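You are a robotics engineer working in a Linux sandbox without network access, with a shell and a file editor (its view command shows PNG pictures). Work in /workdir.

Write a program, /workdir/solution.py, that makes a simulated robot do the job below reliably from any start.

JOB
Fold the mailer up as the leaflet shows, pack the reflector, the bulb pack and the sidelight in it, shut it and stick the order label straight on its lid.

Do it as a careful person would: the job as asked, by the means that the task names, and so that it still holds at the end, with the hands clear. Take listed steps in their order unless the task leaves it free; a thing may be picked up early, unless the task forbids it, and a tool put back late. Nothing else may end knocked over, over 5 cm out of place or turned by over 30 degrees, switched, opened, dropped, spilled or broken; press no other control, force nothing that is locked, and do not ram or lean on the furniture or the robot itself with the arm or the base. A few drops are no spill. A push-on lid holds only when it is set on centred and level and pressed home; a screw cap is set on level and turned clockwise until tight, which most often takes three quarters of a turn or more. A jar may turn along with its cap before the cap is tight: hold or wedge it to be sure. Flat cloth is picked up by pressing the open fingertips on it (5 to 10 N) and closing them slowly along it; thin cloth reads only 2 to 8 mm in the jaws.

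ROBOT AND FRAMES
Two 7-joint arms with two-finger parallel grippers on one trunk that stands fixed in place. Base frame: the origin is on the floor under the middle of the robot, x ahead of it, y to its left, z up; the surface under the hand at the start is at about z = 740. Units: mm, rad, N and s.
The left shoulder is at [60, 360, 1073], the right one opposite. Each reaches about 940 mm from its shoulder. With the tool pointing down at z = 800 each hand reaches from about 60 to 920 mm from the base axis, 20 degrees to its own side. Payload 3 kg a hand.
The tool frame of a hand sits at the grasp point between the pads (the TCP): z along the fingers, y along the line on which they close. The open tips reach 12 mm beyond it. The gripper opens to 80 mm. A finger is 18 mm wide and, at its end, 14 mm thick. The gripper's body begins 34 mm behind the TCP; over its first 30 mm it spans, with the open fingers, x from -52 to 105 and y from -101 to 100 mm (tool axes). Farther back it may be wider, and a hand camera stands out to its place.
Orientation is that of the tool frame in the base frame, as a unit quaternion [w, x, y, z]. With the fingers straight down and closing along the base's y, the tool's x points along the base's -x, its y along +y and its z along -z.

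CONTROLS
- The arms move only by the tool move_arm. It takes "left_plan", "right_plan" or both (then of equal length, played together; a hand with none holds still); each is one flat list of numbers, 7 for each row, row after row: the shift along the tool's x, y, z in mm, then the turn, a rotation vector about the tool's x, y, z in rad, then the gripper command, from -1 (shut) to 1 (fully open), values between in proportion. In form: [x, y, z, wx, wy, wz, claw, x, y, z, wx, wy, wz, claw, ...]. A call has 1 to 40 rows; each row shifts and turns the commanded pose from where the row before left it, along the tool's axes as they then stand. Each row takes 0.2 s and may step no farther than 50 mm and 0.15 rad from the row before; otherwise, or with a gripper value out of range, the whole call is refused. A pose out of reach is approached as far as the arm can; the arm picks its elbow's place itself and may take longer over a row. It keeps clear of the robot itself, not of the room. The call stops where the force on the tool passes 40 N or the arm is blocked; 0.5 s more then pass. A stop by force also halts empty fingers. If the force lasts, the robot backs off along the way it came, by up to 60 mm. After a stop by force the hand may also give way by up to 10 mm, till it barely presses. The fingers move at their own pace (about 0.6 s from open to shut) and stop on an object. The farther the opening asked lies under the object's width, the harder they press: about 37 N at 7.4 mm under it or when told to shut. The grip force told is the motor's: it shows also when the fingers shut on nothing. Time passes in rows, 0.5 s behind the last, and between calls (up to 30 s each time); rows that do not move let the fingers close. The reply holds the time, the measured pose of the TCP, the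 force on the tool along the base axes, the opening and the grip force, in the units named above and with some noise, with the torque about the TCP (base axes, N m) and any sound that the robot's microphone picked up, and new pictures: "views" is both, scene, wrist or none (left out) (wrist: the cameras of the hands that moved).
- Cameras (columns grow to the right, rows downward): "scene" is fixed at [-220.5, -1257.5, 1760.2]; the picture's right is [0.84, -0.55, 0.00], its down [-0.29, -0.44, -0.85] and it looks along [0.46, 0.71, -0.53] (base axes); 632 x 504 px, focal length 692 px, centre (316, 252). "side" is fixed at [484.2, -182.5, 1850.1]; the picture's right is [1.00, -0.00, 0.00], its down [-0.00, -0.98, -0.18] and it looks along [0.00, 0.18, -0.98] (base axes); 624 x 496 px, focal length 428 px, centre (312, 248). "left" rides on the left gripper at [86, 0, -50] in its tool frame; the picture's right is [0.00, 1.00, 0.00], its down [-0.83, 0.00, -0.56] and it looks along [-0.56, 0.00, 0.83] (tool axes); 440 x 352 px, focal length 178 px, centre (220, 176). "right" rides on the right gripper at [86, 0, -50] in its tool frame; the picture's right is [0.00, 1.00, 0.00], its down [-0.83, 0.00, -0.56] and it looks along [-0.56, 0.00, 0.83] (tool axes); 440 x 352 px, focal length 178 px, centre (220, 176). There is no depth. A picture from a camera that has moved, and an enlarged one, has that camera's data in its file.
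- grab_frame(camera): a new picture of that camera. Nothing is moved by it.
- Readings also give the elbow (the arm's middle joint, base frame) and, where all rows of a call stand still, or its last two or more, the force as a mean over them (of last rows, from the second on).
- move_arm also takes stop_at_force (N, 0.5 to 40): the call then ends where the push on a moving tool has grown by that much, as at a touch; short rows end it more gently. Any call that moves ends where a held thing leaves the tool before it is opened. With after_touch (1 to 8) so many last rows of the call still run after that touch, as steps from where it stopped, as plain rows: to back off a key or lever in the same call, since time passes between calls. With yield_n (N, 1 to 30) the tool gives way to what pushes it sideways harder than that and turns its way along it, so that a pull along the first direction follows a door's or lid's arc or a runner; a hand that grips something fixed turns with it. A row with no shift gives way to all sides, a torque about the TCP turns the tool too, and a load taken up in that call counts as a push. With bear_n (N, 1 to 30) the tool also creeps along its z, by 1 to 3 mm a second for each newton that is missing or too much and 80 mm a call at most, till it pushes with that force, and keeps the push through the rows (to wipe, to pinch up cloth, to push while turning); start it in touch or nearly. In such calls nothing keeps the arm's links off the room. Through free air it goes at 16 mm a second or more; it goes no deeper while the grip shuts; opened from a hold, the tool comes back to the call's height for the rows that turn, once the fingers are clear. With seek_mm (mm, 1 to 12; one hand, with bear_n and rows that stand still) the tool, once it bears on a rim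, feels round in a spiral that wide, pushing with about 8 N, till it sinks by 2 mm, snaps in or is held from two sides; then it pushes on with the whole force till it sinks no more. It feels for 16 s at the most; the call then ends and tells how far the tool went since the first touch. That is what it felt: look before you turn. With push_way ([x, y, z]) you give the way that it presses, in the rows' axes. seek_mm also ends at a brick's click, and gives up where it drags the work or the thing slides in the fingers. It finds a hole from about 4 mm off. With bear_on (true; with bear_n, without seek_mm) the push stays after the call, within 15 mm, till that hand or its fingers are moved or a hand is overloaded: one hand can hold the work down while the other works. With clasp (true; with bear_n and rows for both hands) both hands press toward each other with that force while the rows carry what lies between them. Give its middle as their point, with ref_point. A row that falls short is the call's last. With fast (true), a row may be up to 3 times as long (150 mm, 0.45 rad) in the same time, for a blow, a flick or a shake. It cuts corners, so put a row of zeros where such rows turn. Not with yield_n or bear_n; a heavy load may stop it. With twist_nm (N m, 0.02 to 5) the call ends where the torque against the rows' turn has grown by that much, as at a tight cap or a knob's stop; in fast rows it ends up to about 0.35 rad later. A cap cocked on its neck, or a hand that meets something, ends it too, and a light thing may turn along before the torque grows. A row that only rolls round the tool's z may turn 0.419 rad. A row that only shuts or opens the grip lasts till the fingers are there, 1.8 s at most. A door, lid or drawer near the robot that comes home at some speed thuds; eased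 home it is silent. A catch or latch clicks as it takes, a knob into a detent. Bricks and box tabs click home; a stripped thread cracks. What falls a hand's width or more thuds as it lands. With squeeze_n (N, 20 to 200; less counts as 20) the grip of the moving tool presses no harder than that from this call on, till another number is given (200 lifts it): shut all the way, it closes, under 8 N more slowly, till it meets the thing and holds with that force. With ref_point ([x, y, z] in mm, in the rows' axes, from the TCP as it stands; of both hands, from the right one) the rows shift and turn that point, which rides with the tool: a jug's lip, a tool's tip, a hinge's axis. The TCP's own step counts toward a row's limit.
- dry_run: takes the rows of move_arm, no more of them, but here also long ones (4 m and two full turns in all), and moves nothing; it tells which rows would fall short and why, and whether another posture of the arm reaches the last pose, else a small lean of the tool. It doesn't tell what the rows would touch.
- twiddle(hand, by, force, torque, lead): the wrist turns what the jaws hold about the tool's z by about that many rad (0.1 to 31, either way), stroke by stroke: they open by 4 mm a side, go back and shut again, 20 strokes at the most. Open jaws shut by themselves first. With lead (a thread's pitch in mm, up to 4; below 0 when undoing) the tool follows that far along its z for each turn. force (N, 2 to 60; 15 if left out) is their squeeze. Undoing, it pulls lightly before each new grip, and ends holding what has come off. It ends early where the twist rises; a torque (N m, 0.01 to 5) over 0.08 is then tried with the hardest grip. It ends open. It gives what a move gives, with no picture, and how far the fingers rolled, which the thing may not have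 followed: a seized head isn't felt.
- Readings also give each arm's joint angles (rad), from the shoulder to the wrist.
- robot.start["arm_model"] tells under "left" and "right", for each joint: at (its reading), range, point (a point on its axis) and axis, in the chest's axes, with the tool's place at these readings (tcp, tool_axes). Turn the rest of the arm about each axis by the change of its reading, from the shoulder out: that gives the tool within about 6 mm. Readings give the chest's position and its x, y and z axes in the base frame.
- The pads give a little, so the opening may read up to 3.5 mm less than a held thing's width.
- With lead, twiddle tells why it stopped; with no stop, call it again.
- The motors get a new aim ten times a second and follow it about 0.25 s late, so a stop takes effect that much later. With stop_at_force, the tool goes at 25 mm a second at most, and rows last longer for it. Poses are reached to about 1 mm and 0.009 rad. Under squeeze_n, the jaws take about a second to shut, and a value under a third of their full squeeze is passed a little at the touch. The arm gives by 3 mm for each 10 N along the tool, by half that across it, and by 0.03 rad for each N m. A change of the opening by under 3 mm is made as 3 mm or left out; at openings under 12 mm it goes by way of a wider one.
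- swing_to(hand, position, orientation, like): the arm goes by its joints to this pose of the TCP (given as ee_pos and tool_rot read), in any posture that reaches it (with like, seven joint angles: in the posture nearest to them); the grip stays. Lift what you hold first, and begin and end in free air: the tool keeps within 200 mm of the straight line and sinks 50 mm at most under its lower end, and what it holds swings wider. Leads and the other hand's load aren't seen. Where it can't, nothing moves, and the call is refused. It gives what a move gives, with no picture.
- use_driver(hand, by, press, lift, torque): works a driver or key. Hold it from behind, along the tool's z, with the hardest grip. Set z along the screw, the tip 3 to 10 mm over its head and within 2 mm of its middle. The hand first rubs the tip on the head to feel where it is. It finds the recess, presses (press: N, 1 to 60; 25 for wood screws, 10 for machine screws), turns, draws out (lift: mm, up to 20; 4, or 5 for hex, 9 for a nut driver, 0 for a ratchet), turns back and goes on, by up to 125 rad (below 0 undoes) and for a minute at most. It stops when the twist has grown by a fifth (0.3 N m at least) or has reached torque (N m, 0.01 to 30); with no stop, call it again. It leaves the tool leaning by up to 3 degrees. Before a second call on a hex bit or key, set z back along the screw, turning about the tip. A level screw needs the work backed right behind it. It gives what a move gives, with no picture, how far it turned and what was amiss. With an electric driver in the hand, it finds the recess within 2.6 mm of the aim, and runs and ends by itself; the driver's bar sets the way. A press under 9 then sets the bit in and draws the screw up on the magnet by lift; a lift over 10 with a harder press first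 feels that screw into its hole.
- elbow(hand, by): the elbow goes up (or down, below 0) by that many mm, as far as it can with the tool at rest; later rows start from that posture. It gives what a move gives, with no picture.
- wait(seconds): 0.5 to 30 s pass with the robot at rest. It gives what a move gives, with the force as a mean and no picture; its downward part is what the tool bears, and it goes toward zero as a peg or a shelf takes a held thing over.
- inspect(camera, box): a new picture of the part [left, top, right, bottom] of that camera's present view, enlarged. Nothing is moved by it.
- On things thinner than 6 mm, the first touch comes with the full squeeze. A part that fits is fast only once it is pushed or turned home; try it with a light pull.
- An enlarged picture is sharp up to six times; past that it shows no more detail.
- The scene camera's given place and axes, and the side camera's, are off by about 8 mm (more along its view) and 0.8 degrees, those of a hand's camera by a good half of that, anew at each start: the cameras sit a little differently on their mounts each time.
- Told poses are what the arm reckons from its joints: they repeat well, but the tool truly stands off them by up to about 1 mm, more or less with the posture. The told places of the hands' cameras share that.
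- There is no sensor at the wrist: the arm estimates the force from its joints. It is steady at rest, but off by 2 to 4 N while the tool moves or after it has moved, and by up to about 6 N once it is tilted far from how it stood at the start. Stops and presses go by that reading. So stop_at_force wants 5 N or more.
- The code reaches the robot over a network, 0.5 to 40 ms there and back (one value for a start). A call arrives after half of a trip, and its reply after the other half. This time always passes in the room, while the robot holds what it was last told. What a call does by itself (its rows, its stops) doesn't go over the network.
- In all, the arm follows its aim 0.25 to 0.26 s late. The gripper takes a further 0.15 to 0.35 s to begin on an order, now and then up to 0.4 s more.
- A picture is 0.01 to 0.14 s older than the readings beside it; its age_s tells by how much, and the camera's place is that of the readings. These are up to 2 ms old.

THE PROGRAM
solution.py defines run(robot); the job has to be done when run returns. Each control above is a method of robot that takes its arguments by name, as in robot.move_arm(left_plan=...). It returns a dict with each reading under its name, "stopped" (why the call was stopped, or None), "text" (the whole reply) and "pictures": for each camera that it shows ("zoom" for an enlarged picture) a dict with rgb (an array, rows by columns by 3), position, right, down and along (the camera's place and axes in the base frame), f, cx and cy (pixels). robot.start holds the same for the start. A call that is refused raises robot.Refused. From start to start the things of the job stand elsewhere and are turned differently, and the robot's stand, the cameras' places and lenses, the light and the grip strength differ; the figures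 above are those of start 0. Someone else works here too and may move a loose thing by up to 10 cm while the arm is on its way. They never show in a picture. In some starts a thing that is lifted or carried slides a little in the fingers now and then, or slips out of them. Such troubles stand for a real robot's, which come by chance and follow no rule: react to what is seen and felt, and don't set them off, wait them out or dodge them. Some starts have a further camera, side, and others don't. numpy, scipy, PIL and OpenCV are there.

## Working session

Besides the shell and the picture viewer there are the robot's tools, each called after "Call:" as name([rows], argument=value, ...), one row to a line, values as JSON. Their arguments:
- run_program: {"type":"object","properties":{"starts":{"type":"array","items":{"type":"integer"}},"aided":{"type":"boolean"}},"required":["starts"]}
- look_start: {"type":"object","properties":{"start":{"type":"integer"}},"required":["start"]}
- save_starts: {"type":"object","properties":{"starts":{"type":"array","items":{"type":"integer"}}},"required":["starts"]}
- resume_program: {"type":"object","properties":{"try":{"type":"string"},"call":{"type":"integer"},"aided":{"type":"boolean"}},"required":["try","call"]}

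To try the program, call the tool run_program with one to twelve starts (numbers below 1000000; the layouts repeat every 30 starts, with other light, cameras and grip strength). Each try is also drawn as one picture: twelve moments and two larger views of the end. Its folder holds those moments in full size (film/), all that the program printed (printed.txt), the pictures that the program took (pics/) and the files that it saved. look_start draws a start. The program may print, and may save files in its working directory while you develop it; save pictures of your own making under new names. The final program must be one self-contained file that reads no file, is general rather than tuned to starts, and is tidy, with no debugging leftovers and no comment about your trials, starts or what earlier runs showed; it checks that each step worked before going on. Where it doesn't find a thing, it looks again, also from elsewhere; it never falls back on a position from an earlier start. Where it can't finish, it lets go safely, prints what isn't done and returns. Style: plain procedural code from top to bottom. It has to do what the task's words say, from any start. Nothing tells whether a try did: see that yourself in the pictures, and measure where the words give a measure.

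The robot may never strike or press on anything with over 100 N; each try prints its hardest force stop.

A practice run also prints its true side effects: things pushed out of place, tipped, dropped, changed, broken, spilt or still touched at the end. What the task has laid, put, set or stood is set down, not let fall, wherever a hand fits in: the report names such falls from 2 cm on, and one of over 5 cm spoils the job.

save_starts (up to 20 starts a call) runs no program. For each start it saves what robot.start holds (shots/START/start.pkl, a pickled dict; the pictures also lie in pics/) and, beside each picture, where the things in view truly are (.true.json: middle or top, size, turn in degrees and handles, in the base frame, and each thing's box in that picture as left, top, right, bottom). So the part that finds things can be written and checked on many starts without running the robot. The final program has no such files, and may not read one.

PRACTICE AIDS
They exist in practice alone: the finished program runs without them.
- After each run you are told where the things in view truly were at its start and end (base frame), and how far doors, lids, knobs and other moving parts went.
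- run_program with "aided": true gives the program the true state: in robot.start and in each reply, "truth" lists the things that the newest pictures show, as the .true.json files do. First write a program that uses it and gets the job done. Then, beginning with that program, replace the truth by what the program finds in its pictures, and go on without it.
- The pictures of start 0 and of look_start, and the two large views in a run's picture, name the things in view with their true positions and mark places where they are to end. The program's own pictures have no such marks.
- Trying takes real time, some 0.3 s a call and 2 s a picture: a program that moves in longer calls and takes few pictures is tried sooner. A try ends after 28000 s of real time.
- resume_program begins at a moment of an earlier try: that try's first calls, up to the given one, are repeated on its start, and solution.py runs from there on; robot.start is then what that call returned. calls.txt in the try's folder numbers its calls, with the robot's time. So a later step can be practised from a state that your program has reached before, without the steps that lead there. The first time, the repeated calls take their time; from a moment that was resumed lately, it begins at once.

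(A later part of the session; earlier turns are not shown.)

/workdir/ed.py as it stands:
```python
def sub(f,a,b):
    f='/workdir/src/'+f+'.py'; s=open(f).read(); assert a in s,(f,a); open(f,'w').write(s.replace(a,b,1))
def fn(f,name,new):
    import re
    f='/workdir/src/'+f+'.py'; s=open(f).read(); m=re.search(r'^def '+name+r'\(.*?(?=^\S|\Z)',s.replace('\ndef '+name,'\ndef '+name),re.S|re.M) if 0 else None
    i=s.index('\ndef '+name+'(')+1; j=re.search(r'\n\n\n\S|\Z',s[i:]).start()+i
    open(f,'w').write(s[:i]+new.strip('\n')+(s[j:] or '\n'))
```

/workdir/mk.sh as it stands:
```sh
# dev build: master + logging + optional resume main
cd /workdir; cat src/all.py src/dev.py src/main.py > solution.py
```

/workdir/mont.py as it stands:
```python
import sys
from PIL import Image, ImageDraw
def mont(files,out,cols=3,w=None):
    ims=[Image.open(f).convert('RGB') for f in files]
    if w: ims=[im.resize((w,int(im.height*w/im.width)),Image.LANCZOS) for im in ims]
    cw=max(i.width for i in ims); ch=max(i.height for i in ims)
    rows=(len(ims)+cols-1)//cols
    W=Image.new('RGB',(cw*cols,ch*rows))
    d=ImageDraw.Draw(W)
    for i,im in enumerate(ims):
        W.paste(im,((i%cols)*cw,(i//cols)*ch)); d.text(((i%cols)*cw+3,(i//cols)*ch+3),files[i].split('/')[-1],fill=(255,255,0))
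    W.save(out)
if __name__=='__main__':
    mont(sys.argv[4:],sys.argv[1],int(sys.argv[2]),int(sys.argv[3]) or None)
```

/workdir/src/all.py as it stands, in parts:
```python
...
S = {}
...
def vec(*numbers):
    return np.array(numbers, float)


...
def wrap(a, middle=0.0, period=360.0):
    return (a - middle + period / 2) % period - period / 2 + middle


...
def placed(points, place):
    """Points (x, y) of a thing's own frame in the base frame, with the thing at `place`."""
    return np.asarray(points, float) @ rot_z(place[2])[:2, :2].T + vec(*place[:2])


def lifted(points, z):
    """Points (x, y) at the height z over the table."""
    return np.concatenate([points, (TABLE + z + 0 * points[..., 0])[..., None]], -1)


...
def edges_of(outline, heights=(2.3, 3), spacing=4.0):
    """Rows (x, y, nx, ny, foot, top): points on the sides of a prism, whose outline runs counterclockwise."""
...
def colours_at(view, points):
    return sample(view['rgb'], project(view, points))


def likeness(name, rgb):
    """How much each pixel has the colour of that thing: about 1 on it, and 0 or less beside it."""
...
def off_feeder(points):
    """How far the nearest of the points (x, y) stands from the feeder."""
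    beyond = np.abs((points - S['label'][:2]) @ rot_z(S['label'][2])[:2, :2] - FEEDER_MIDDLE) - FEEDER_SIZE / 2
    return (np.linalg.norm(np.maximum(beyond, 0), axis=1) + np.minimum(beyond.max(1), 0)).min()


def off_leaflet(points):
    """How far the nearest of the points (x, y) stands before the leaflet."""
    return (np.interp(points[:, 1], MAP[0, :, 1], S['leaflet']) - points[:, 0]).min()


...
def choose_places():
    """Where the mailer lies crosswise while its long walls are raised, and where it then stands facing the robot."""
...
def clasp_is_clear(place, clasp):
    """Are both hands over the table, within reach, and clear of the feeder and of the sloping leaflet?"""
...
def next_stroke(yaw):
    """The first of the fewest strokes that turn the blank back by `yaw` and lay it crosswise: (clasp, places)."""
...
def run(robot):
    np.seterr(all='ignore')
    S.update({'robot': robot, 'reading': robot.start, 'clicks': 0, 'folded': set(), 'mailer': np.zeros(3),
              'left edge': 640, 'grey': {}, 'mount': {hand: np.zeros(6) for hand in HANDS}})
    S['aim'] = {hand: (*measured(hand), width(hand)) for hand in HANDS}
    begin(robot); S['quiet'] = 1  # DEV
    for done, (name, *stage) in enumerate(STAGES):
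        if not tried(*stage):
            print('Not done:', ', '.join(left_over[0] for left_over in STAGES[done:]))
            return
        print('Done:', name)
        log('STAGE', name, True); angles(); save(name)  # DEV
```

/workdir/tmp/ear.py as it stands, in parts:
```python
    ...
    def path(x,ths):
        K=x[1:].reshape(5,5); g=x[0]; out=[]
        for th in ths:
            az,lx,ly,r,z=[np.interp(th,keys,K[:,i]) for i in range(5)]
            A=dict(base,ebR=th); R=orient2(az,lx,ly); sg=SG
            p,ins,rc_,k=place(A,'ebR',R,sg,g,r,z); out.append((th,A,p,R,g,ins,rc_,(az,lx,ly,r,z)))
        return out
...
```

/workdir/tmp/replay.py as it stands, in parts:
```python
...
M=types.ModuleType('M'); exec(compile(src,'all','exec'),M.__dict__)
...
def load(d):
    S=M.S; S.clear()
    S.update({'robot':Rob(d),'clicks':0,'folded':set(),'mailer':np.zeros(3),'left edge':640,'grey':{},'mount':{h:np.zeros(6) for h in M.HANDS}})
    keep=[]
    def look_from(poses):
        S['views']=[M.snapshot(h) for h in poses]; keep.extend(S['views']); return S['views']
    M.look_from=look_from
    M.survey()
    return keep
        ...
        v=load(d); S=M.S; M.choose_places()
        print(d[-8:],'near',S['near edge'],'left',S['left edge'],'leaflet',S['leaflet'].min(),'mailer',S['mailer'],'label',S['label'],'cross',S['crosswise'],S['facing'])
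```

View /workdir/tmp/e.png

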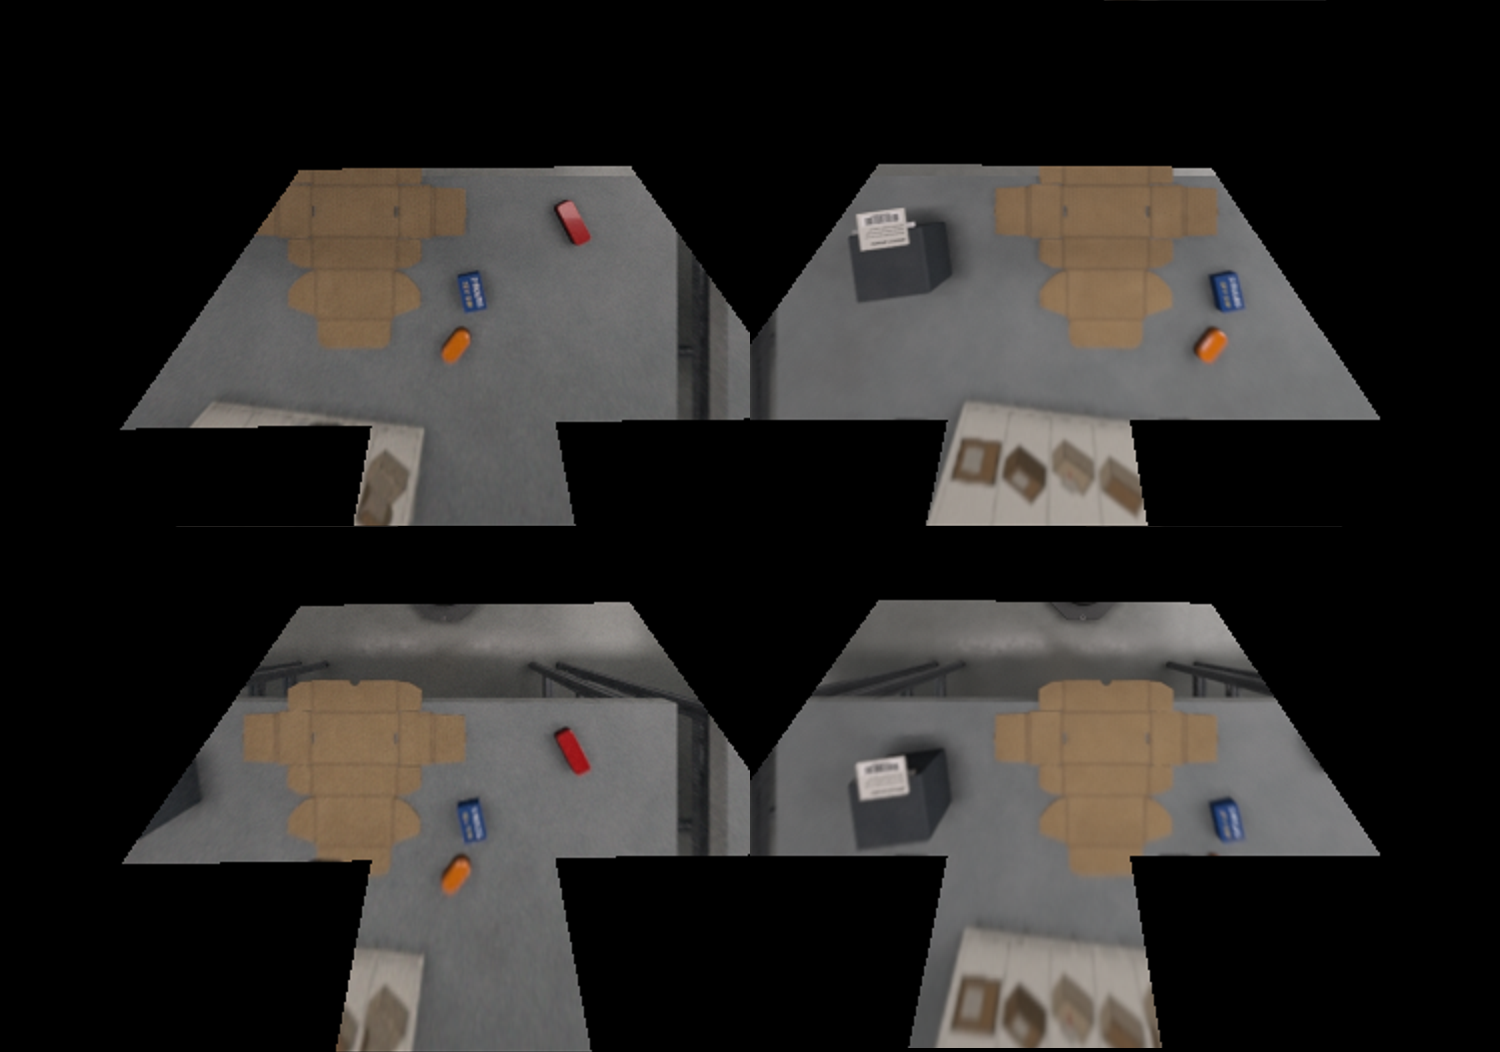

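```bash
cd /workdir && ls -d runs/0{7,8}*_start* | wc -l; ls -d runs/08[0-8]*_start* | tr '\n' ' '; nproc; cat > tmp/cache.py <<'E'
from replay import *
import pickle
from multiprocessing import Pool
def one(d):
    try:
        v=load(d); S={k:x for k,x in M.S.items() if k not in('robot','views')}
        pickle.dump((S,v),open('/workdir/tmp/sv/'+os.path.basename(d)+'.pkl','wb')); return d,S['near edge'],S['left edge'],S['leaflet'].min()
    except Exception as e: return d,repr(e)
os.makedirs('/workdir/tmp/sv',exist_ok=True)
ds=[d for d in sorted(glob.glob('/workdir/runs/0[78]*_start*')) if len(glob.glob(d+'/pics/*_right.png'))>5 and len(glob.glob(d+'/pics/0[01]?_right.png'))>=6]
with Pool(4) as p:
    for r in p.map(one,ds): print(os.path.basename(r[0]),*r[1:],end=' | ')
E
OMP_NUM_THREADS=1 timeout 550 python3 tmp/cache.py
```

```text
61
runs/080_start1 runs/080_start10 runs/080_start11 runs/080_start2 runs/080_start7 runs/080_start8 runs/081_start2 runs/082_start2 runs/083_start2 runs/084_start12 runs/084_start13 runs/084_start15 runs/084_start16 runs/084_start17 runs/084_start18 runs/084_start19 runs/085_start12 runs/085_start18 runs/085_start19 runs/085_start35 runs/085_start44 runs/085_start47 runs/086_start30 runs/086_start35 runs/086_start36 runs/086_start42 runs/086_start43 runs/086_start48 runs/086_start49 runs/087_start31 runs/087_start32 runs/087_start37 runs/088_start20 runs/088_start21 runs/088_start22 runs/088_start23 runs/088_start24 runs/088_start25 runs/088_start26 runs/088_start27 runs/088_start28 runs/088_start29 2
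073_start14 204.0 448.0 688.0 | 073_start5 452.0 648.0 996.0 | 073_start9 204.0 596.0 708.0 | 074_start14 204.0 448.0 688.0 | 074_start5 452.0 648.0 1000.0 | 074_start9 204.0 596.0 708.0 | 075_start0 452.0 548.0 912.0 | 075_start1 300.0 496.0 736.0 | 075_start2 352.0 548.0 840.0 | 075_start3 304.0 496.0 788.0 | 075_start4 352.0 644.0 820.0 | 075_start6 252.0 596.0 712.0 | 080_start1 300.0 496.0 736.0 | 080_start10 252.0 496.0 768.0 | 080_start11 300.0 600.0 756.0 | 080_start2 352.0 548.0 840.0 | 080_start7 208.0 448.0 704.0 | 080_start8 304.0 544.0 772.0 | 084_start12 304.0 548.0 708.0 | 084_start13 404.0 596.0 860.0 | 084_start15 252.0 548.0 732.0 | 084_start16 204.0 448.0 684.0 | 084_start17 252.0 648.0 704.0 | 084_start18 300.0 496.0 688.0 | 084_start19 256.0 596.0 752.0 | 085_start12 304.0 548.0 712.0 | 085_start18 300.0 496.0 688.0 | 085_start19 256.0 596.0 752.0 | 085_start35 452.0 648.0 1000.0 | 085_start44 200.0 448.0 692.0 | 085_start47 252.0 648.0 700.0 | 086_start30 452.0 548.0 908.0 | 086_start35 452.0 644.0 1000.0 | 086_start36 252.0 596.0 712.0 | 086_start42 300.0 548.0 708.0 | 086_start43 404.0 596.0 856.0 | 086_start48 300.0 496.0 688.0 | 086_start49 252.0 596.0 756.0 | 087_start31 304.0 492.0 736.0 | 087_start32 352.0 548.0 840.0 | 087_start37 204.0 448.0 700.0 | 088_start20 252.0 648.0 688.0 | 088_start21 352.0 596.0 788.0 | 088_start22 304.0 496.0 764.0 | 088_start23 252.0 548.0 684.0 | 088_start24 300.0 444.0 760.0 | 088_start25 408.0 548.0 912.0 | 088_start26 304.0 496.0 792.0 | 088_start27 304.0 500.0 728.0 | 088_start28 252.0 548.0 696.0 | 088_start29 252.0 496.0 720.0 | 
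```

```bash
cd /workdir && cat > tmp/edge2.py <<'E'
from replay import *
import pickle, cv2
from scipy.ndimage import maximum_filter1d
MAP=M.MAP
def profile(views, axis, band):
    grid = np.moveaxis(MAP, axis, 0)
    grid = np.ascontiguousarray(grid[:, (grid[0, :, 1 - axis] > band[0]) & (grid[0, :, 1 - axis] < band[1])])
    rgb = np.concatenate([M.colours_at(view, M.lifted(grid, 0)) for view in views], 1)
    rgb[M.likeness('card',rgb)>0.3]=np.nan
    steps = np.abs(rgb[4:] - rgb[:-4]).sum(2)
    old = np.ma.median(np.ma.masked_invalid(steps), axis=1).filled(1)
    seen=np.isfinite(steps); s=np.nan_to_num(steps)
    out=[]
    for thr in (0.1,0.15):
        out.append((s>thr).sum(1)/np.maximum(seen.sum(1),1))
    pk=(s>0.1)&(s>=0.7*maximum_filter1d(s,9,axis=0))
    out.append(pk.sum(1)/np.maximum(seen.sum(1),1))
    return grid[2:-2,0,axis],old,*out
for f in sorted(glob.glob('/workdir/tmp/sv/*.pkl')):
    S,v=pickle.load(open(f,'rb')); M.S.update(S)
    true=round(S['near edge']/50)*50 if 'start25' not in f else 450
    start=min(p[0] for p in [*S['goods'].values(),S['label']])-30
    xs,*ps=profile(v,0,(-700,450))
    at=np.abs(xs-true)<7; on=(xs>true+14)&(xs<max(start,true+20)+0)
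    print(os.path.basename(f)[:-4],true,int(start),*['%.2f/%.2f'%(p[at].max(),p[on].max()) for p in ps])
E
python3 tmp/edge2.py
```

```text
073_start14 200 323 2.95/0.06 1.00/0.27 1.00/0.16 0.96/0.18
073_start5 450 489 0.32/0.06 0.81/0.33 0.71/0.22 0.65/0.18
073_start9 200 250 2.86/0.05 1.00/0.23 1.00/0.11 1.00/0.08
074_start14 200 323 2.95/0.06 1.00/0.27 1.00/0.16 0.96/0.18
074_start5 450 489 0.32/0.06 0.82/0.33 0.72/0.22 0.65/0.19
074_start9 200 250 2.85/0.05 1.00/0.23 1.00/0.12 1.00/0.09
075_start0 450 490 0.35/0.06 0.81/0.31 0.71/0.21 0.65/0.19
075_start1 300 350 0.36/0.06 0.84/0.36 0.76/0.29 0.69/0.17
075_start2 350 438 0.64/0.06 0.94/0.28 0.89/0.17 0.88/0.18
075_start3 300 450 0.37/0.07 0.88/0.37 0.80/0.23 0.70/0.21
075_start4 350 378 0.71/0.05 0.94/0.26 0.90/0.16 0.83/0.13
075_start6 250 322 0.74/0.06 0.90/0.26 0.81/0.16 0.82/0.19
080_start1 300 350 0.35/0.06 0.84/0.36 0.77/0.28 0.67/0.16
080_start10 250 298 0.53/0.05 0.84/0.25 0.75/0.14 0.74/0.16
080_start11 300 330 0.35/0.06 0.84/0.29 0.76/0.16 0.67/0.14
080_start2 350 434 0.63/0.05 0.94/0.23 0.89/0.13 0.88/0.15
080_start7 200 290 2.88/0.06 1.00/0.28 0.99/0.21 0.99/0.13
080_start8 300 386 0.36/0.06 0.85/0.34 0.77/0.24 0.73/0.19
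084_start12 300 332 0.39/0.06 0.83/0.33 0.76/0.23 0.65/0.19
084_start13 400 491 0.70/0.05 0.90/0.19 0.85/0.13 0.81/0.15
084_start15 250 357 0.69/0.06 0.95/0.29 0.88/0.21 0.87/0.15
084_start16 200 339 2.60/0.06 1.00/0.28 0.98/0.20 0.98/0.18
084_start17 250 445 0.28/0.08 0.78/0.45 0.67/0.35 0.72/0.23
084_start18 300 398 0.38/0.05 0.87/0.23 0.78/0.12 0.73/0.14
084_start19 250 342 0.76/0.05 0.85/0.22 0.78/0.11 0.78/0.16
085_start12 300 332 0.38/0.06 0.84/0.33 0.75/0.22 0.65/0.19
085_start18 300 398 0.41/0.05 0.87/0.23 0.79/0.13 0.72/0.15
085_start19 250 342 0.75/0.05 0.84/0.22 0.78/0.12 0.78/0.17
085_start35 450 489 0.32/0.07 0.82/0.35 0.69/0.23 0.65/0.20
085_start44 200 322 2.89/0.07 0.99/0.33 0.98/0.20 0.94/0.19
085_start47 250 443 0.38/0.09 0.85/0.47 0.77/0.37 0.72/0.20
086_start30 450 490 0.34/0.07 0.82/0.32 0.72/0.20 0.68/0.22
086_start35 450 489 0.32/0.07 0.82/0.35 0.71/0.24 0.66/0.21
086_start36 250 322 0.67/0.08 0.87/0.38 0.78/0.22 0.77/0.25
086_start42 300 331 0.37/0.06 0.87/0.28 0.77/0.20 0.66/0.14
086_start43 400 491 0.69/0.06 0.88/0.33 0.81/0.18 0.78/0.20
086_start48 300 398 0.37/0.04 0.86/0.19 0.79/0.13 0.77/0.12
086_start49 250 342 0.81/0.05 0.88/0.20 0.80/0.12 0.79/0.14
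087_start31 300 354 0.39/0.08 0.86/0.44 0.78/0.31 0.65/0.23
087_start32 350 434 0.69/0.05 0.95/0.23 0.88/0.11 0.83/0.15
087_start37 200 290 2.85/0.06 1.00/0.31 1.00/0.22 0.97/0.16
088_start20 250 298 0.40/0.05 0.79/0.17 0.69/0.10 0.74/0.12
088_start21 350 434 0.69/0.08 0.95/0.40 0.91/0.28 0.84/0.23
088_start22 300 366 0.41/0.06 0.84/0.31 0.77/0.20 0.67/0.19
088_start23 250 394 0.55/0.06 0.87/0.37 0.79/0.24 0.75/0.25
088_start24 300 447 0.43/0.05 0.89/0.26 0.83/0.17 0.77/0.15
088_start25 450 510 0.30/0.08 0.83/0.41 0.71/0.28 0.68/0.20
088_start26 300 314 0.36/0.05 0.85/0.24 0.78/0.13 0.68/0.05
088_start27 300 314 0.42/0.05 0.88/0.20 0.80/0.15 0.66/0.04
088_start28 250 294 0.73/0.05 0.90/0.21 0.82/0.10 0.82/0.14
088_start29 250 382 0.47/0.05 0.84/0.30 0.76/0.21 0.74/0.17
```

```bash
cd /workdir && python3 - <<'E'
from ed import *
fn('all','table_edge','''
def table_edge(views, axis, start, way, band):
    """The first line that runs right across `band`, going along `axis` from `start`; else where the views end."""
    grid = np.moveaxis(MAP, axis, 0)
    grid = np.ascontiguousarray(grid[:, (grid[0, :, 1 - axis] > band[0]) & (grid[0, :, 1 - axis] < band[1])])
    rgb = np.concatenate([colours_at(view, lifted(grid, 0)) for view in views], 1)
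    rgb[likeness('card', rgb) > 0.3] = np.nan
    steps = np.abs(rgb[4:] - rgb[:-4]).sum(2)
    sharp = steps > np.maximum(0.1, 0.7 * cv2.dilate(np.nan_to_num(steps), np.ones((9, 1))))
    shares = (sharp.sum(1) + 1) / (np.isfinite(steps).sum(1) + 1)
    shares[[0, -1]] = 1
    lines = grid[2:-2, 0, axis][shares > 0.45]
    return lines[way * (lines - start) > 0][::way][0] + 4 * way
''')
E
cat > tmp/edge3.py <<'E'
from replay import *
import pickle
for f in sorted(glob.glob('/workdir/tmp/sv/*.pkl')):
    S,v=pickle.load(open(f,'rb')); M.S.update(S)
    places=np.array([*S['goods'].values(),S['label']])
    near=M.table_edge(v,0,places[:,0].min()-30,-1,(-700,450))
    left=M.table_edge(v,1,max(places[:,1].max()+30,380),1,(near+20,near+450))
    print(os.path.basename(f)[9:-4],int(S['near edge']),int(near),int(S['left edge']),int(left),end=' | ')
E
python3 tmp/edge3.py; echo; cat runs/088_start26/calls.txt | sed -n 28,70p | tr '\n' ';'; ls runs/088_start26/pics runs/088_start26/film | tr '\n' ' '
```

```text
14 204 200 448 448 | 5 452 444 648 652 | 9 204 200 596 600 | 14 204 200 448 448 | 5 452 448 648 652 | 9 204 200 596 600 | 0 452 444 548 548 | 1 300 300 496 500 | 2 352 348 548 552 | 3 304 300 496 496 | 4 352 348 644 652 | 6 252 248 596 600 | 1 300 300 496 500 | 10 252 248 496 500 | 11 300 300 600 600 | 2 352 348 548 552 | 7 208 200 448 448 | 8 304 300 544 548 | 12 304 300 548 548 | 13 404 400 596 600 | 15 252 252 548 548 | 16 204 200 448 448 | 17 252 252 648 648 | 18 300 300 496 496 | 19 256 252 596 600 | 12 304 300 548 548 | 18 300 300 496 496 | 19 256 252 596 600 | 35 452 448 648 652 | 44 200 200 448 452 | 47 252 248 648 648 | 30 452 444 548 548 | 35 452 444 644 652 | 36 252 248 596 600 | 42 300 300 548 548 | 43 404 400 596 600 | 48 300 300 496 500 | 49 252 252 596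 600 | 31 304 304 492 496 | 32 352 348 548 552 | 37 204 200 448 448 | 20 252 252 648 652 | 21 352 352 596 600 | 22 304 304 496 500 | 23 252 248 548 552 | 24 300 300 444 448 | 25 408 448 548 552 | 26 304 300 496 500 | 27 304 300 500 500 | 28 252 252 548 552 | 29 252 248 496 500 | 
28 42.6 s grab_frame;29 44.1 s move_arm;30 45.9 s move_arm;31 49.6 s move_arm;32 50.9 s move_arm;33 52.0 s move_arm;34 54.7 s move_arm;35 56.2 s swing_to;36 58.7 s move_arm;37 59.7 s wait;38 59.7 s grab_frame;39 61.2 s move_arm;40 62.8 s move_arm;41 67.3 s move_arm;42 68.6 s move_arm;43 70.2 s move_arm;44 73.5 s move_arm;45 75.2 s swing_to;46 77.5 s move_arm;47 77.5 s grab_frame;48 77.5 s grab_frame;49 84.3 s move_arm;50 85.0 s move_arm;51 87.3 s move_arm;52 88.0 s move_arm;53 89.3 s move_arm;54 92.8 s move_arm;55 94.5 s move_arm;56 100.0 s move_arm;57 100.0 s grab_frame;58 100.0 s grab_frame;59 100.7 s move_arm;60 102.6 s move_arm;61 103.3 s move_arm;62 105.2 s move_arm;63 106.3 s move_arm;64 108.6 s move_arm;65 108.6 s grab_frame;66 108.6 s grab_frame;67 110.8 s move_arm;68 113.1 s move_arm;69 113.1 s grab_frame;70 113.1 s grab_frame;runs/088_start26/film: 00_0s.png 01_15s.png 02_30s.png 03_42s.png 04_55s.png 05_67s.png 06_73s.png 07_89s.png 08_100s.png 09_113s.png 10_126s.png 11_138s.png  runs/088_start26/pics: 000_left.json 000_left.png 000_right.json 000_right.png 000_scene.json 000_scene.png 000_side.json 000_side.png 002_left.json 002_left.png 003_right.json 003_right.png 006_left.json 006_left.png 007_right.json 007_right.png 009_left.json 009_left.png 010_right.json 010_right.png 013_left.json 013_left.png 014_right.json 014_right.png 016_left.json 016_left.png 017_right.json 017_right.png 021_left.json 021_left.png 034_left.json 034_left.png 046_left.json 046_left.png 058_left.json 058_left.png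 059_right.json 059_right.png 072_left.json 072_left.png 073_right.json 073_right.png 081_left.json 081_left.png 082_right.json 082_right.png 086_left.json 086_left.png 087_right.json 087_right.png 095_left.json 095_left.png 096_right.json 096_right.png 100_left.json 100_left.png 101_right.json 101_right.png 109_left.json 109_left.png 110_right.json 110_right.png 
```

```bash
cd /workdir && python3 - <<'E'
from ed import *
sub('all',"    return lines[way * (lines - start) > 0][::way][0] + 4 * way","    return lines[way * (lines - start) > 0][::way][0]")
E
cat > tmp/p26.py <<'E'
from replay import *
import pickle,time
S0,v=pickle.load(open('/workdir/tmp/sv/088_start26.pkl','rb')); S=M.S; S.update(S0); M.choose_places()
print(S['mailer'],S['label'],S['crosswise'])
def show():
    t=time.time()
    yaw=M.wrap(S['mailer'][2]); st=M.next_stroke(yaw) or M.next_stroke(yaw-360*np.sign(yaw))
    card=M.placed(M.edges_of(M.BLANK,spacing=12)[:,:2],S['mailer'])
    print('at',S['mailer'],'feeder %.0f leaflet %.0f'%(M.off_feeder(card),M.off_leaflet(card)),'clear:',[k for k,c in enumerate(M.CLASPS) if M.clasp_is_clear(S['mailer'],c)],'%.1fs'%(time.time()-t))
    if st: print(st[0]); print(np.array(st[1]))
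show()
S['mailer']=M.vec(533,-140,-154); show()
E
python3 tmp/p26.py; python3 mont.py tmp/m.png 3 600 runs/088_start26/film/0{7,8}*.png runs/088_start26/pics/072_left.png
```

```text
[ 542.3 -119.2 -171.1] [ 497.6 -509.3  -90.1] [514. -80.   0.]
at [ 542.3 -119.2 -171.1] feeder 53 leaflet 27 clear: [7, 19, 25] 1.8s
(((26, -113.3), (26, 269.2)), ((90, 0), (0, 22)))
[[ 542.3 -119.2 -171.1]
 [ 539.2 -119.8 -166.7]
 [ 536.1 -120.7 -162.4]
 [ 533.1 -121.8 -158. ]
 [ 530.2 -123.1 -153.6]
 [ 527.4 -124.6 -149.2]
 [ 524.8 -126.3 -144.8]
 [ 522.2 -128.2 -140.4]
 [ 519.9 -130.4 -136. ]]
at [ 533. -140. -154.] feeder 40 leaflet 44 clear: [] 0.0s
```

View /workdir/tmp/m.png

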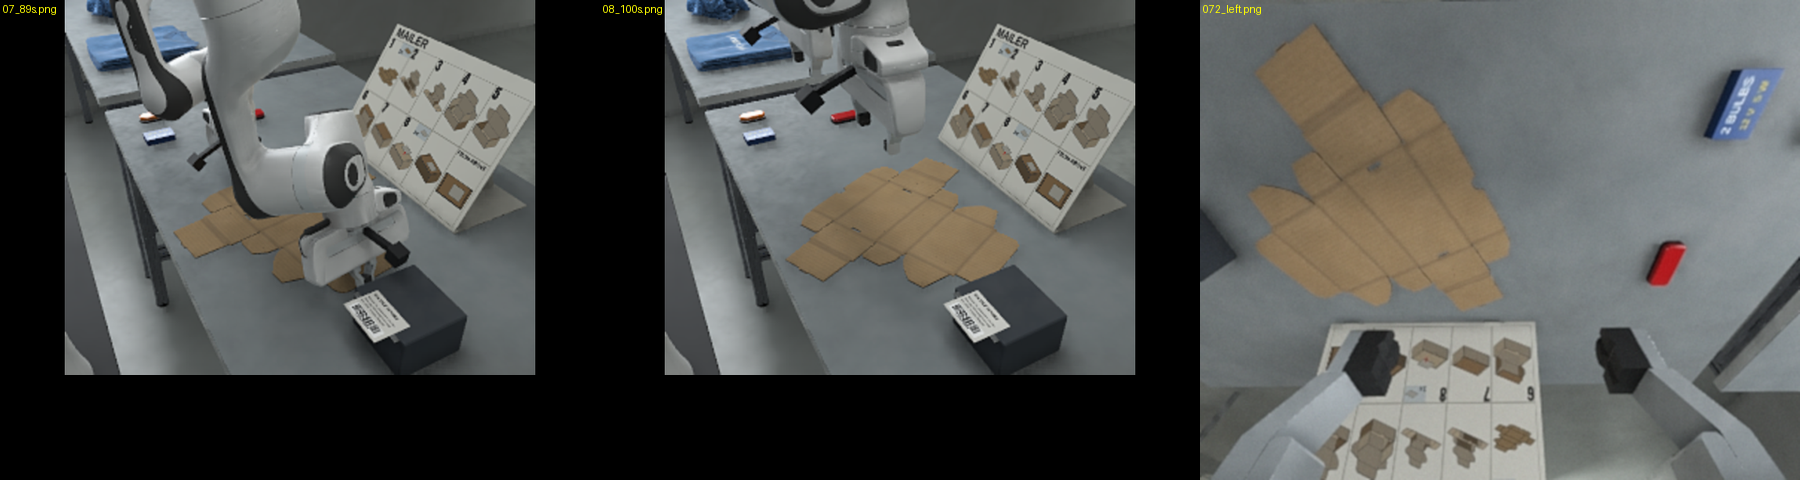

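```bash
cd /workdir && cat > src/main.py <<'E'

STAGES = STAGES[:3]
E
sed -i "s/begin(robot); S\['quiet'\] = 1  # DEV/begin(robot); S['quiet'] = QUIET  # DEV/" src/all.py; echo "QUIET = 1" >> src/dev.py; echo "QUIET = 0" >> src/main.py; sh mk.sh; python3 -c "import ast;ast.parse(open('solution.py').read())"
```

```text
(no output)
```

Call:
run_program(starts=[26,20,23,31], aided=true)

```text
start 26: the program ran to its end; ended at 132 s after 95 calls; force stops 1, the hardest at 40 N; side effects: none; picture: runs/089_start26/film.png
truly, at the start (base frame, mm): mailer middle [542.0, -120.0, 741.0], turned -171.0 degrees; reflector middle [629.0, 183.0, 748.0], turned 77.0 degrees; mailer inside top [543.0, -124.0, 743.0], turned -171.0 degrees; bulb pack middle [443.0, 88.0, 748.0], turned 80.0 degrees; sidelight middle [345.0, 32.0, 748.0], turned -171.0 degrees; order label middle [497.0, -510.0, 816.0], turned -90.0 degrees; mailer lid middle [567.0, -283.0, 741.0], turned to -0.0 degrees (shut 90.0, open 0.0); mailer tuck flap middle [579.0, -359.0, 741.0], turned to -0.0 degrees (shut 90.0, open 0.0); mailer right lid wing middle [468.0, -298.0, 741.0], turned to 0.0 degrees (shut 90.0, open 0.0); mailer back wall middle [555.0, -202.0, 741.0], turned to -0.0 degrees (shut 90.0, open 0.0); mailer left lid wing middle [666.0, -267.0, 741.0], turned to 0.0 degrees (shut 90.0, open 0.0); label feeder middle [551.0, -510.0, 777.0], turned -90.0 degrees; mailer right back ear middle [448.0, -217.0, 741.0], turned to 0.0 degrees (shut 90.0, open 0.0); mailer left back ear middle [661.0, -184.0, 741.0], turned to 0.0 degrees (shut 90.0, open 0.0); mailer right outer wall middle [423.0, -139.0, 741.0], turned to -0.0 degrees (shut 90.0, open 0.0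); mailer left outer wall middle [661.0, -102.0, 741.0], turned to -0.0 degrees (shut 90.0, open 0.0)
truly, at the end (base frame, mm): mailer middle [525.0, -135.0, 742.0], turned -160.0 degrees; reflector middle [631.0, 270.0, 748.0], turned 180.0 degrees; mailer inside top [526.0, -139.0, 743.0], turned -160.0 degrees; bulb pack middle [392.0, 270.0, 748.0], turned -180.0 degrees; sidelight middle [406.0, 390.0, 748.0], turned 179.0 degrees; order label middle [497.0, -510.0, 816.0], turned -90.0 degrees; label feeder middle [551.0, -510.0, 777.0], turned -90.0 degrees; mailer right lid wing middle [486.0, -323.0, 742.0], turned to 0.0 degrees (shut 90.0, open 0.0); mailer tuck flap middle [606.0, -363.0, 742.0], turned to -0.0 degrees (shut 90.0, open 0.0); mailer lid middle [580.0, -290.0, 742.0], turned to -0.0 degrees (shut 90.0, open 0.0); mailer right back ear middle [451.0, -248.0, 742.0], turned to 0.0 degrees (shut 90.0, open 0.0); mailer left front ear middle [599.0, -22.0, 742.0], turned to 0.0 degrees (shut 90.0, open 0.0); mailer front wall middle [497.0, -57.0, 742.0], turned to -0.1 degrees (shut 90.0, open 0.0); mailer back wall middle [553.0, -213.0, 742.0], turned to 0.0 degrees (shut 90.0, open 0.0); mailer left lid wing middle [674.0, -256.0, 742.0], turned to 0.0 degrees (shut 90.0, open 0.0); mailer right wall top middle [379.0, -187.0, 742.0], turned to 0.0 degrees (shut 90.0, open 0.0)
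truly, parts that move: mailer lid turns from 90 (shut) to 0 (open) degrees: -0 at the start, -0 to -0 on the way, -0 at the end; mailer tuck flap turns from 90 (shut) to 0 (open) degrees: -0 at the start, -0 to -0 on the way, -0 at the end; mailer right lid wing turns from 90 (shut) to 0 (open) degrees: 0 at the start, 0 to 0 on the way, 0 at the end; mailer back wall turns from 90 (shut) to 0 (open) degrees: -0 at the start, -0 to -0 on the way, 0 at the end; mailer left lid wing turns from 90 (shut) to 0 (open) degrees: 0 at the start, 0 to 0 on the way, 0 at the end; mailer right back ear turns from 90 (shut) to 0 (open) degrees: 0 at the start, 0 to 0 on the way, 0 at the end; mailer left back ear turns from 90 (shut) to 0 (open) degrees: 0 at the start, 0 to 0 on the way, 0 at the end; mailer right outer wall turns from 90 (shut) to 0 (open) degrees: -0 at the start, -0 to -0 on the way, -0 at the end
Done: finding the things
Done: making room
Trouble in move_both: the arm met something
Trouble in front_wall: there is no room to turn the blank
Trouble in front_wall: there is no room to turn the blank
Trouble in front_wall: there is no room to turn the blank
Not done: the front wall

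start 20: the program ran to its end; ended at 133 s after 96 calls; force stops 0; side effects: none; picture: runs/089_start20/film.png
truly, at the start (base frame, mm): mailer middle [461.0, -3.0, 741.0], turned 81.0 degrees; reflector middle [327.0, 218.0, 748.0], turned 123.0 degrees; mailer inside top [457.0, -3.0, 743.0], turned 81.0 degrees; bulb pack middle [455.0, 373.0, 748.0], turned 137.0 degrees; sidelight middle [598.0, 274.0, 748.0], turned 34.0 degrees; order label middle [447.0, -304.0, 816.0], turned -85.0 degrees; mailer left outer wall middle [443.0, -122.0, 741.0], turned to -0.0 degrees (shut 90.0, open 0.0); mailer left front ear middle [525.0, -122.0, 741.0], turned to -0.0 degrees (shut 90.0, open 0.0); mailer front wall middle [543.0, -16.0, 741.0], turned to 0.0 degrees (shut 90.0, open 0.0); mailer left wall top middle [438.0, -156.0, 741.0], turned to -0.0 degrees (shut 90.0, open 0.0); mailer left back ear middle [364.0, -97.0, 741.0], turned to 0.0 degrees (shut 90.0, open 0.0); mailer left inner wall middle [433.0, -190.0, 741.0], turned to -0.0 degrees (shut 90.0, open 0.0); mailer back wall middle [379.0, 9.0, 741.0], turned to -0.0 degrees (shut 90.0, open 0.0); mailer right inner wall middle [489.0, 183.0, 741.0], turned to -0.0 degrees (shut 90.0, open 0.0); label feeder middle [501.0, -300.0, 777.0], turned -85.0 degrees; mailer right front ear middle [557.0, 91.0, 741.0], turned to -0.0 degrees (shut 90.0, open 0.0)
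truly, at the end (base frame, mm): mailer middle [475.0, 52.0, 742.0], turned 38.0 degrees; reflector middle [373.0, 495.0, 748.0], turned 179.0 degrees; mailer inside top [472.0, 55.0, 743.0], turned 38.0 degrees; bulb pack middle [582.0, 419.0, 748.0], turned 180.0 degrees; sidelight middle [717.0, 404.0, 748.0], turned -1.0 degrees; order label middle [447.0, -304.0, 816.0], turned -85.0 degrees; label feeder middle [501.0, -300.0, 777.0], turned -85.0 degrees; mailer right lid wing middle [451.0, 243.0, 742.0], turned to 0.0 degrees (shut 90.0, open 0.0); mailer right back ear middle [508.0, 183.0, 742.0], turned to 0.8 degrees (shut 90.0, open 0.0); mailer left front ear middle [441.0, -79.0, 742.0], turned to 0.0 degrees (shut 90.0, open 0.0); mailer tuck flap middle [324.0, 242.0, 742.0], turned to -0.0 degrees (shut 90.0, open 0.0); mailer lid middle [373.0, 181.0, 742.0], turned to 0.0 degrees (shut 90.0, open 0.0); mailer right inner wall middle [623.0, 169.0, 742.0], turned to 0.0 degrees (shut 90.0, open 0.0); mailer right wall top middle [596.0, 148.0, 742.0], turned to 0.0 degrees (shut 90.0, open 0.0); mailer left inner wall middle [327.0, -65.0, 742.0], turned to 0.0 degrees (shut 90.0, open 0.0); mailer right outer wall middle [569.0, 127.0, 742.0], turned to 0.1 degrees (shut 90.0, open 0.0)
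truly, parts that move: mailer left outer wall turns from 90 (shut) to 0 (open) degrees: -0 at the start, -0 to -0 on the way, 0 at the end; mailer left front ear turns from 90 (shut) to 0 (open) degrees: -0 at the start, -0 to -0 on the way, 0 at the end; mailer front wall turns from 90 (shut) to 0 (open) degrees: 0 at the start, 0 to 0 on the way, -0 at the end; mailer left wall top turns from 90 (shut) to 0 (open) degrees: -0 at the start, -0 to -0 on the way, 0 at the end; mailer left back ear turns from 90 (shut) to 0 (open) degrees: 0 at the start, 0 to 1.3 on the way, 1.3 at the end; mailer left inner wall turns from 90 (shut) to 0 (open) degrees: -0 at the start, -0 to -0 on the way, 0 at the end; mailer back wall turns from 90 (shut) to 0 (open) degrees: -0 at the start, -0 to -0 on the way, 0 at the end; mailer right inner wall turns from 90 (shut) to 0 (open) degrees: -0 at the start, -0 to -0 on the way, 0 at the end
Done: finding the things
Done: making room
Trouble in front_wall: there is no room to turn the blank
Trouble in front_wall: there is no room to turn the blank
Trouble in front_wall: there is no room to turn the blank
Not done: the front wall

start 23: the program ran to its end; ended at 222 s after 124 calls; force stops 4, the hardest at 40 N; side effects: none; picture: runs/089_start23/film.png
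truly, at the start (base frame, mm): mailer middle [482.0, -20.0, 741.0], turned 124.0 degrees; reflector middle [424.0, 231.0, 748.0], turned 171.0 degrees; mailer inside top [479.0, -23.0, 743.0], turned 124.0 degrees; bulb pack middle [567.0, 194.0, 748.0], turned -21.0 degrees; sidelight middle [585.0, 333.0, 748.0], turned -63.0 degrees; order label middle [540.0, -366.0, 816.0], turned -107.0 degrees; mailer left wall top middle [568.0, -149.0, 741.0], turned to -0.0 degrees (shut 90.0, open 0.0); mailer left inner wall middle [587.0, -177.0, 741.0], turned to -0.0 degrees (shut 90.0, open 0.0); mailer left outer wall middle [549.0, -120.0, 741.0], turned to -0.0 degrees (shut 90.0, open 0.0); mailer left back ear middle [474.0, -155.0, 741.0], turned to 0.0 degrees (shut 90.0, open 0.0); mailer left front ear middle [609.0, -64.0, 741.0], turned to -0.0 degrees (shut 90.0, open 0.0); mailer left lid wing middle [401.0, -195.0, 741.0], turned to 0.0 degrees (shut 90.0, open 0.0); mailer back wall middle [413.0, -67.0, 741.0], turned to -0.0 degrees (shut 90.0, open 0.0); mailer front wall middle [551.0, 26.0, 741.0], turned to 0.0 degrees (shut 90.0, open 0.0); label feeder middle [592.0, -381.0, 777.0], turned -107.0 degrees; leaflet middle [801.0, 18.0, 873.0], turned -98.0 degrees
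truly, at the end (base frame, mm): mailer middle [459.0, -5.0, 742.0], turned 1.0 degrees; reflector middle [399.0, 449.0, 748.0], turned 180.0 degrees; mailer inside top [459.0, -1.0, 743.0], turned 1.0 degrees; bulb pack middle [699.0, 374.0, 748.0], turned 0.0 degrees; sidelight middle [579.0, 360.0, 748.0], turned -1.0 degrees; order label middle [540.0, -366.0, 816.0], turned -107.0 degrees; label feeder middle [592.0, -381.0, 777.0], turned -107.0 degrees; mailer tuck flap middle [455.0, 237.0, 742.0], turned to -0.1 degrees (shut 90.0, open 0.0); mailer lid middle [456.0, 159.0, 742.0], turned to 0.0 degrees (shut 90.0, open 0.0); mailer right lid wing middle [556.0, 161.0, 742.0], turned to 0.4 degrees (shut 90.0, open 0.0); mailer left lid wing middle [356.0, 158.0, 742.0], turned to 0.0 degrees (shut 90.0, open 0.0); mailer front wall middle [460.0, -59.0, 773.0], turned to 85.0 degrees (shut 90.0, open 0.0); mailer back wall middle [457.0, 78.0, 742.0], turned to 0.0 degrees (shut 90.0, open 0.0); mailer right front ear middle [567.0, -61.0, 771.0], turned to -8.4 degrees (shut 90.0, open 0.0); mailer right back ear middle [565.0, 78.0, 742.0], turned to 0.3 degrees (shut 90.0, open 0.0); mailer left front ear middle [352.0, -64.0, 771.0], turned to -8.4 degrees (shut 90.0, open 0.0)
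truly, parts that move: mailer left wall top turns from 90 (shut) to 0 (open) degrees: -0 at the start, -0 to -0 on the way, 0 at the end; mailer left inner wall turns from 90 (shut) to 0 (open) degrees: -0 at the start, -0 to -0 on the way, 0 at the end; mailer left outer wall turns from 90 (shut) to 0 (open) degrees: -0 at the start, -0 to -0 on the way, 0 at the end; mailer left back ear turns from 90 (shut) to 0 (open) degrees: 0 at the start, 0 to 0.8 on the way, 0.8 at the end; mailer left front ear turns from 90 (shut) to 0 (open) degrees: -0 at the start, -21 to 0.1 on the way, -8.4 at the end; mailer left lid wing turns from 90 (shut) to 0 (open) degrees: 0 at the start, 0 to 0 on the way, 0 at the end; mailer back wall turns from 90 (shut) to 0 (open) degrees: -0 at the start, -0 to 0.1 on the way, 0 at the end; mailer front wall turns from 90 (shut) to 0 (open) degrees: 0 at the start, -0.2 to 144 on the way, 85 at the end
Done: finding the things
Trouble in move: the arm met something
Done: making room
Done: the front wall

start 31: the program ran to its end; ended at 177 s after 94 calls; force stops 0; side effects: none; picture: runs/089_start31/film.png
truly, at the start (base frame, mm): mailer middle [425.0, -123.0, 741.0], turned -122.0 degrees; reflector middle [487.0, 207.0, 748.0], turned 76.0 degrees; mailer inside top [428.0, -125.0, 743.0], turned -122.0 degrees; bulb pack middle [380.0, 181.0, 748.0], turned 72.0 degrees; sidelight middle [638.0, 94.0, 748.0], turned 61.0 degrees; order label middle [385.0, -580.0, 816.0], turned -52.0 degrees; mailer left inner wall middle [526.0, 37.0, 741.0], turned to -0.0 degrees (shut 90.0, open 0.0); mailer left wall top middle [508.0, 8.0, 741.0], turned to -0.0 degrees (shut 90.0, open 0.0); mailer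 right lid wing middle [510.0, -295.0, 741.0], turned to 0.0 degrees (shut 90.0, open 0.0); mailer right back ear middle [436.0, -257.0, 741.0], turned to 0.0 degrees (shut 90.0, open 0.0); mailer left outer wall middle [489.0, -21.0, 741.0], turned to -0.0 degrees (shut 90.0, open 0.0); mailer left front ear middle [414.0, 12.0, 741.0], turned to -0.0 degrees (shut 90.0, open 0.0); mailer right wall top middle [342.0, -253.0, 741.0], turned to -0.0 degrees (shut 90.0, open 0.0); mailer right outer wall middle [361.0, -224.0, 741.0], turned to -0.0 degrees (shut 90.0, open 0.0); mailer left back ear middle [551.0, -76.0, 741.0], turned to 0.0 degrees (shut 90.0, open 0.0); mailer right inner wall middle [324.0, -282.0, 741.0], turned to -0.0 degrees (shut 90.0, open 0.0)
truly, at the end (base frame, mm): mailer middle [510.0, -78.0, 742.0], turned 0.0 degrees; reflector middle [394.0, 300.0, 748.0], turned -180.0 degrees; mailer inside top [511.0, -74.0, 743.0], turned 0.0 degrees; bulb pack middle [424.0, 405.0, 748.0], turned 180.0 degrees; sidelight middle [633.0, 270.0, 748.0], turned 178.0 degrees; order label middle [385.0, -580.0, 816.0], turned -52.0 degrees; label feeder middle [427.0, -547.0, 777.0], turned -52.0 degrees; mailer tuck flap middle [512.0, 164.0, 742.0], turned to -0.0 degrees (shut 90.0, open 0.0); mailer lid middle [512.0, 86.0, 742.0], turned to 0.2 degrees (shut 90.0, open 0.0); mailer left lid wing middle [412.0, 87.0, 742.0], turned to 0.1 degrees (shut 90.0, open 0.0); mailer right lid wing middle [612.0, 85.0, 742.0], turned to 0.1 degrees (shut 90.0, open 0.0); mailer front wall middle [510.0, -133.0, 773.0], turned to 84.9 degrees (shut 90.0, open 0.0); mailer back wall middle [511.0, 5.0, 741.0], turned to 0.0 degrees (shut 90.0, open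 0.0); mailer left front ear middle [403.0, -135.0, 771.0], turned to -8.2 degrees (shut 90.0, open 0.0); mailer left back ear middle [404.0, 4.0, 742.0], turned to 1.2 degrees (shut 90.0, open 0.0); mailer right front ear middle [617.0, -136.0, 771.0], turned to -8.2 degrees (shut 90.0, open 0.0)
truly, parts that move: mailer left inner wall turns from 90 (shut) to 0 (open) degrees: -0 at the start, -0 to -0 on the way, -0 at the end; mailer left wall top turns from 90 (shut) to 0 (open) degrees: -0 at the start, -0 to -0 on the way, 0 at the end; mailer right lid wing turns from 90 (shut) to 0 (open) degrees: 0 at the start, 0 to 0.1 on the way, 0.1 at the end; mailer right back ear turns from 90 (shut) to 0 (open) degrees: 0 at the start, 0 to 1.3 on the way, 1.2 at the end; mailer left outer wall turns from 90 (shut) to 0 (open) degrees: -0 at the start, -0 to 0.2 on the way, 0 at the end; mailer left front ear turns from 90 (shut) to 0 (open) degrees: -0 at the start, -20.7 to 0.1 on the way, -8.2 at the end; mailer right wall top turns from 90 (shut) to 0 (open) degrees: -0 at the start, -0 to -0 on the way, -0 at the end; mailer right outer wall turns from 90 (shut) to 0 (open) degrees: -0 at the start, -0 to -0 on the way, 0 at the end
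Done: finding the things
Done: making room
Done: the front wall
```

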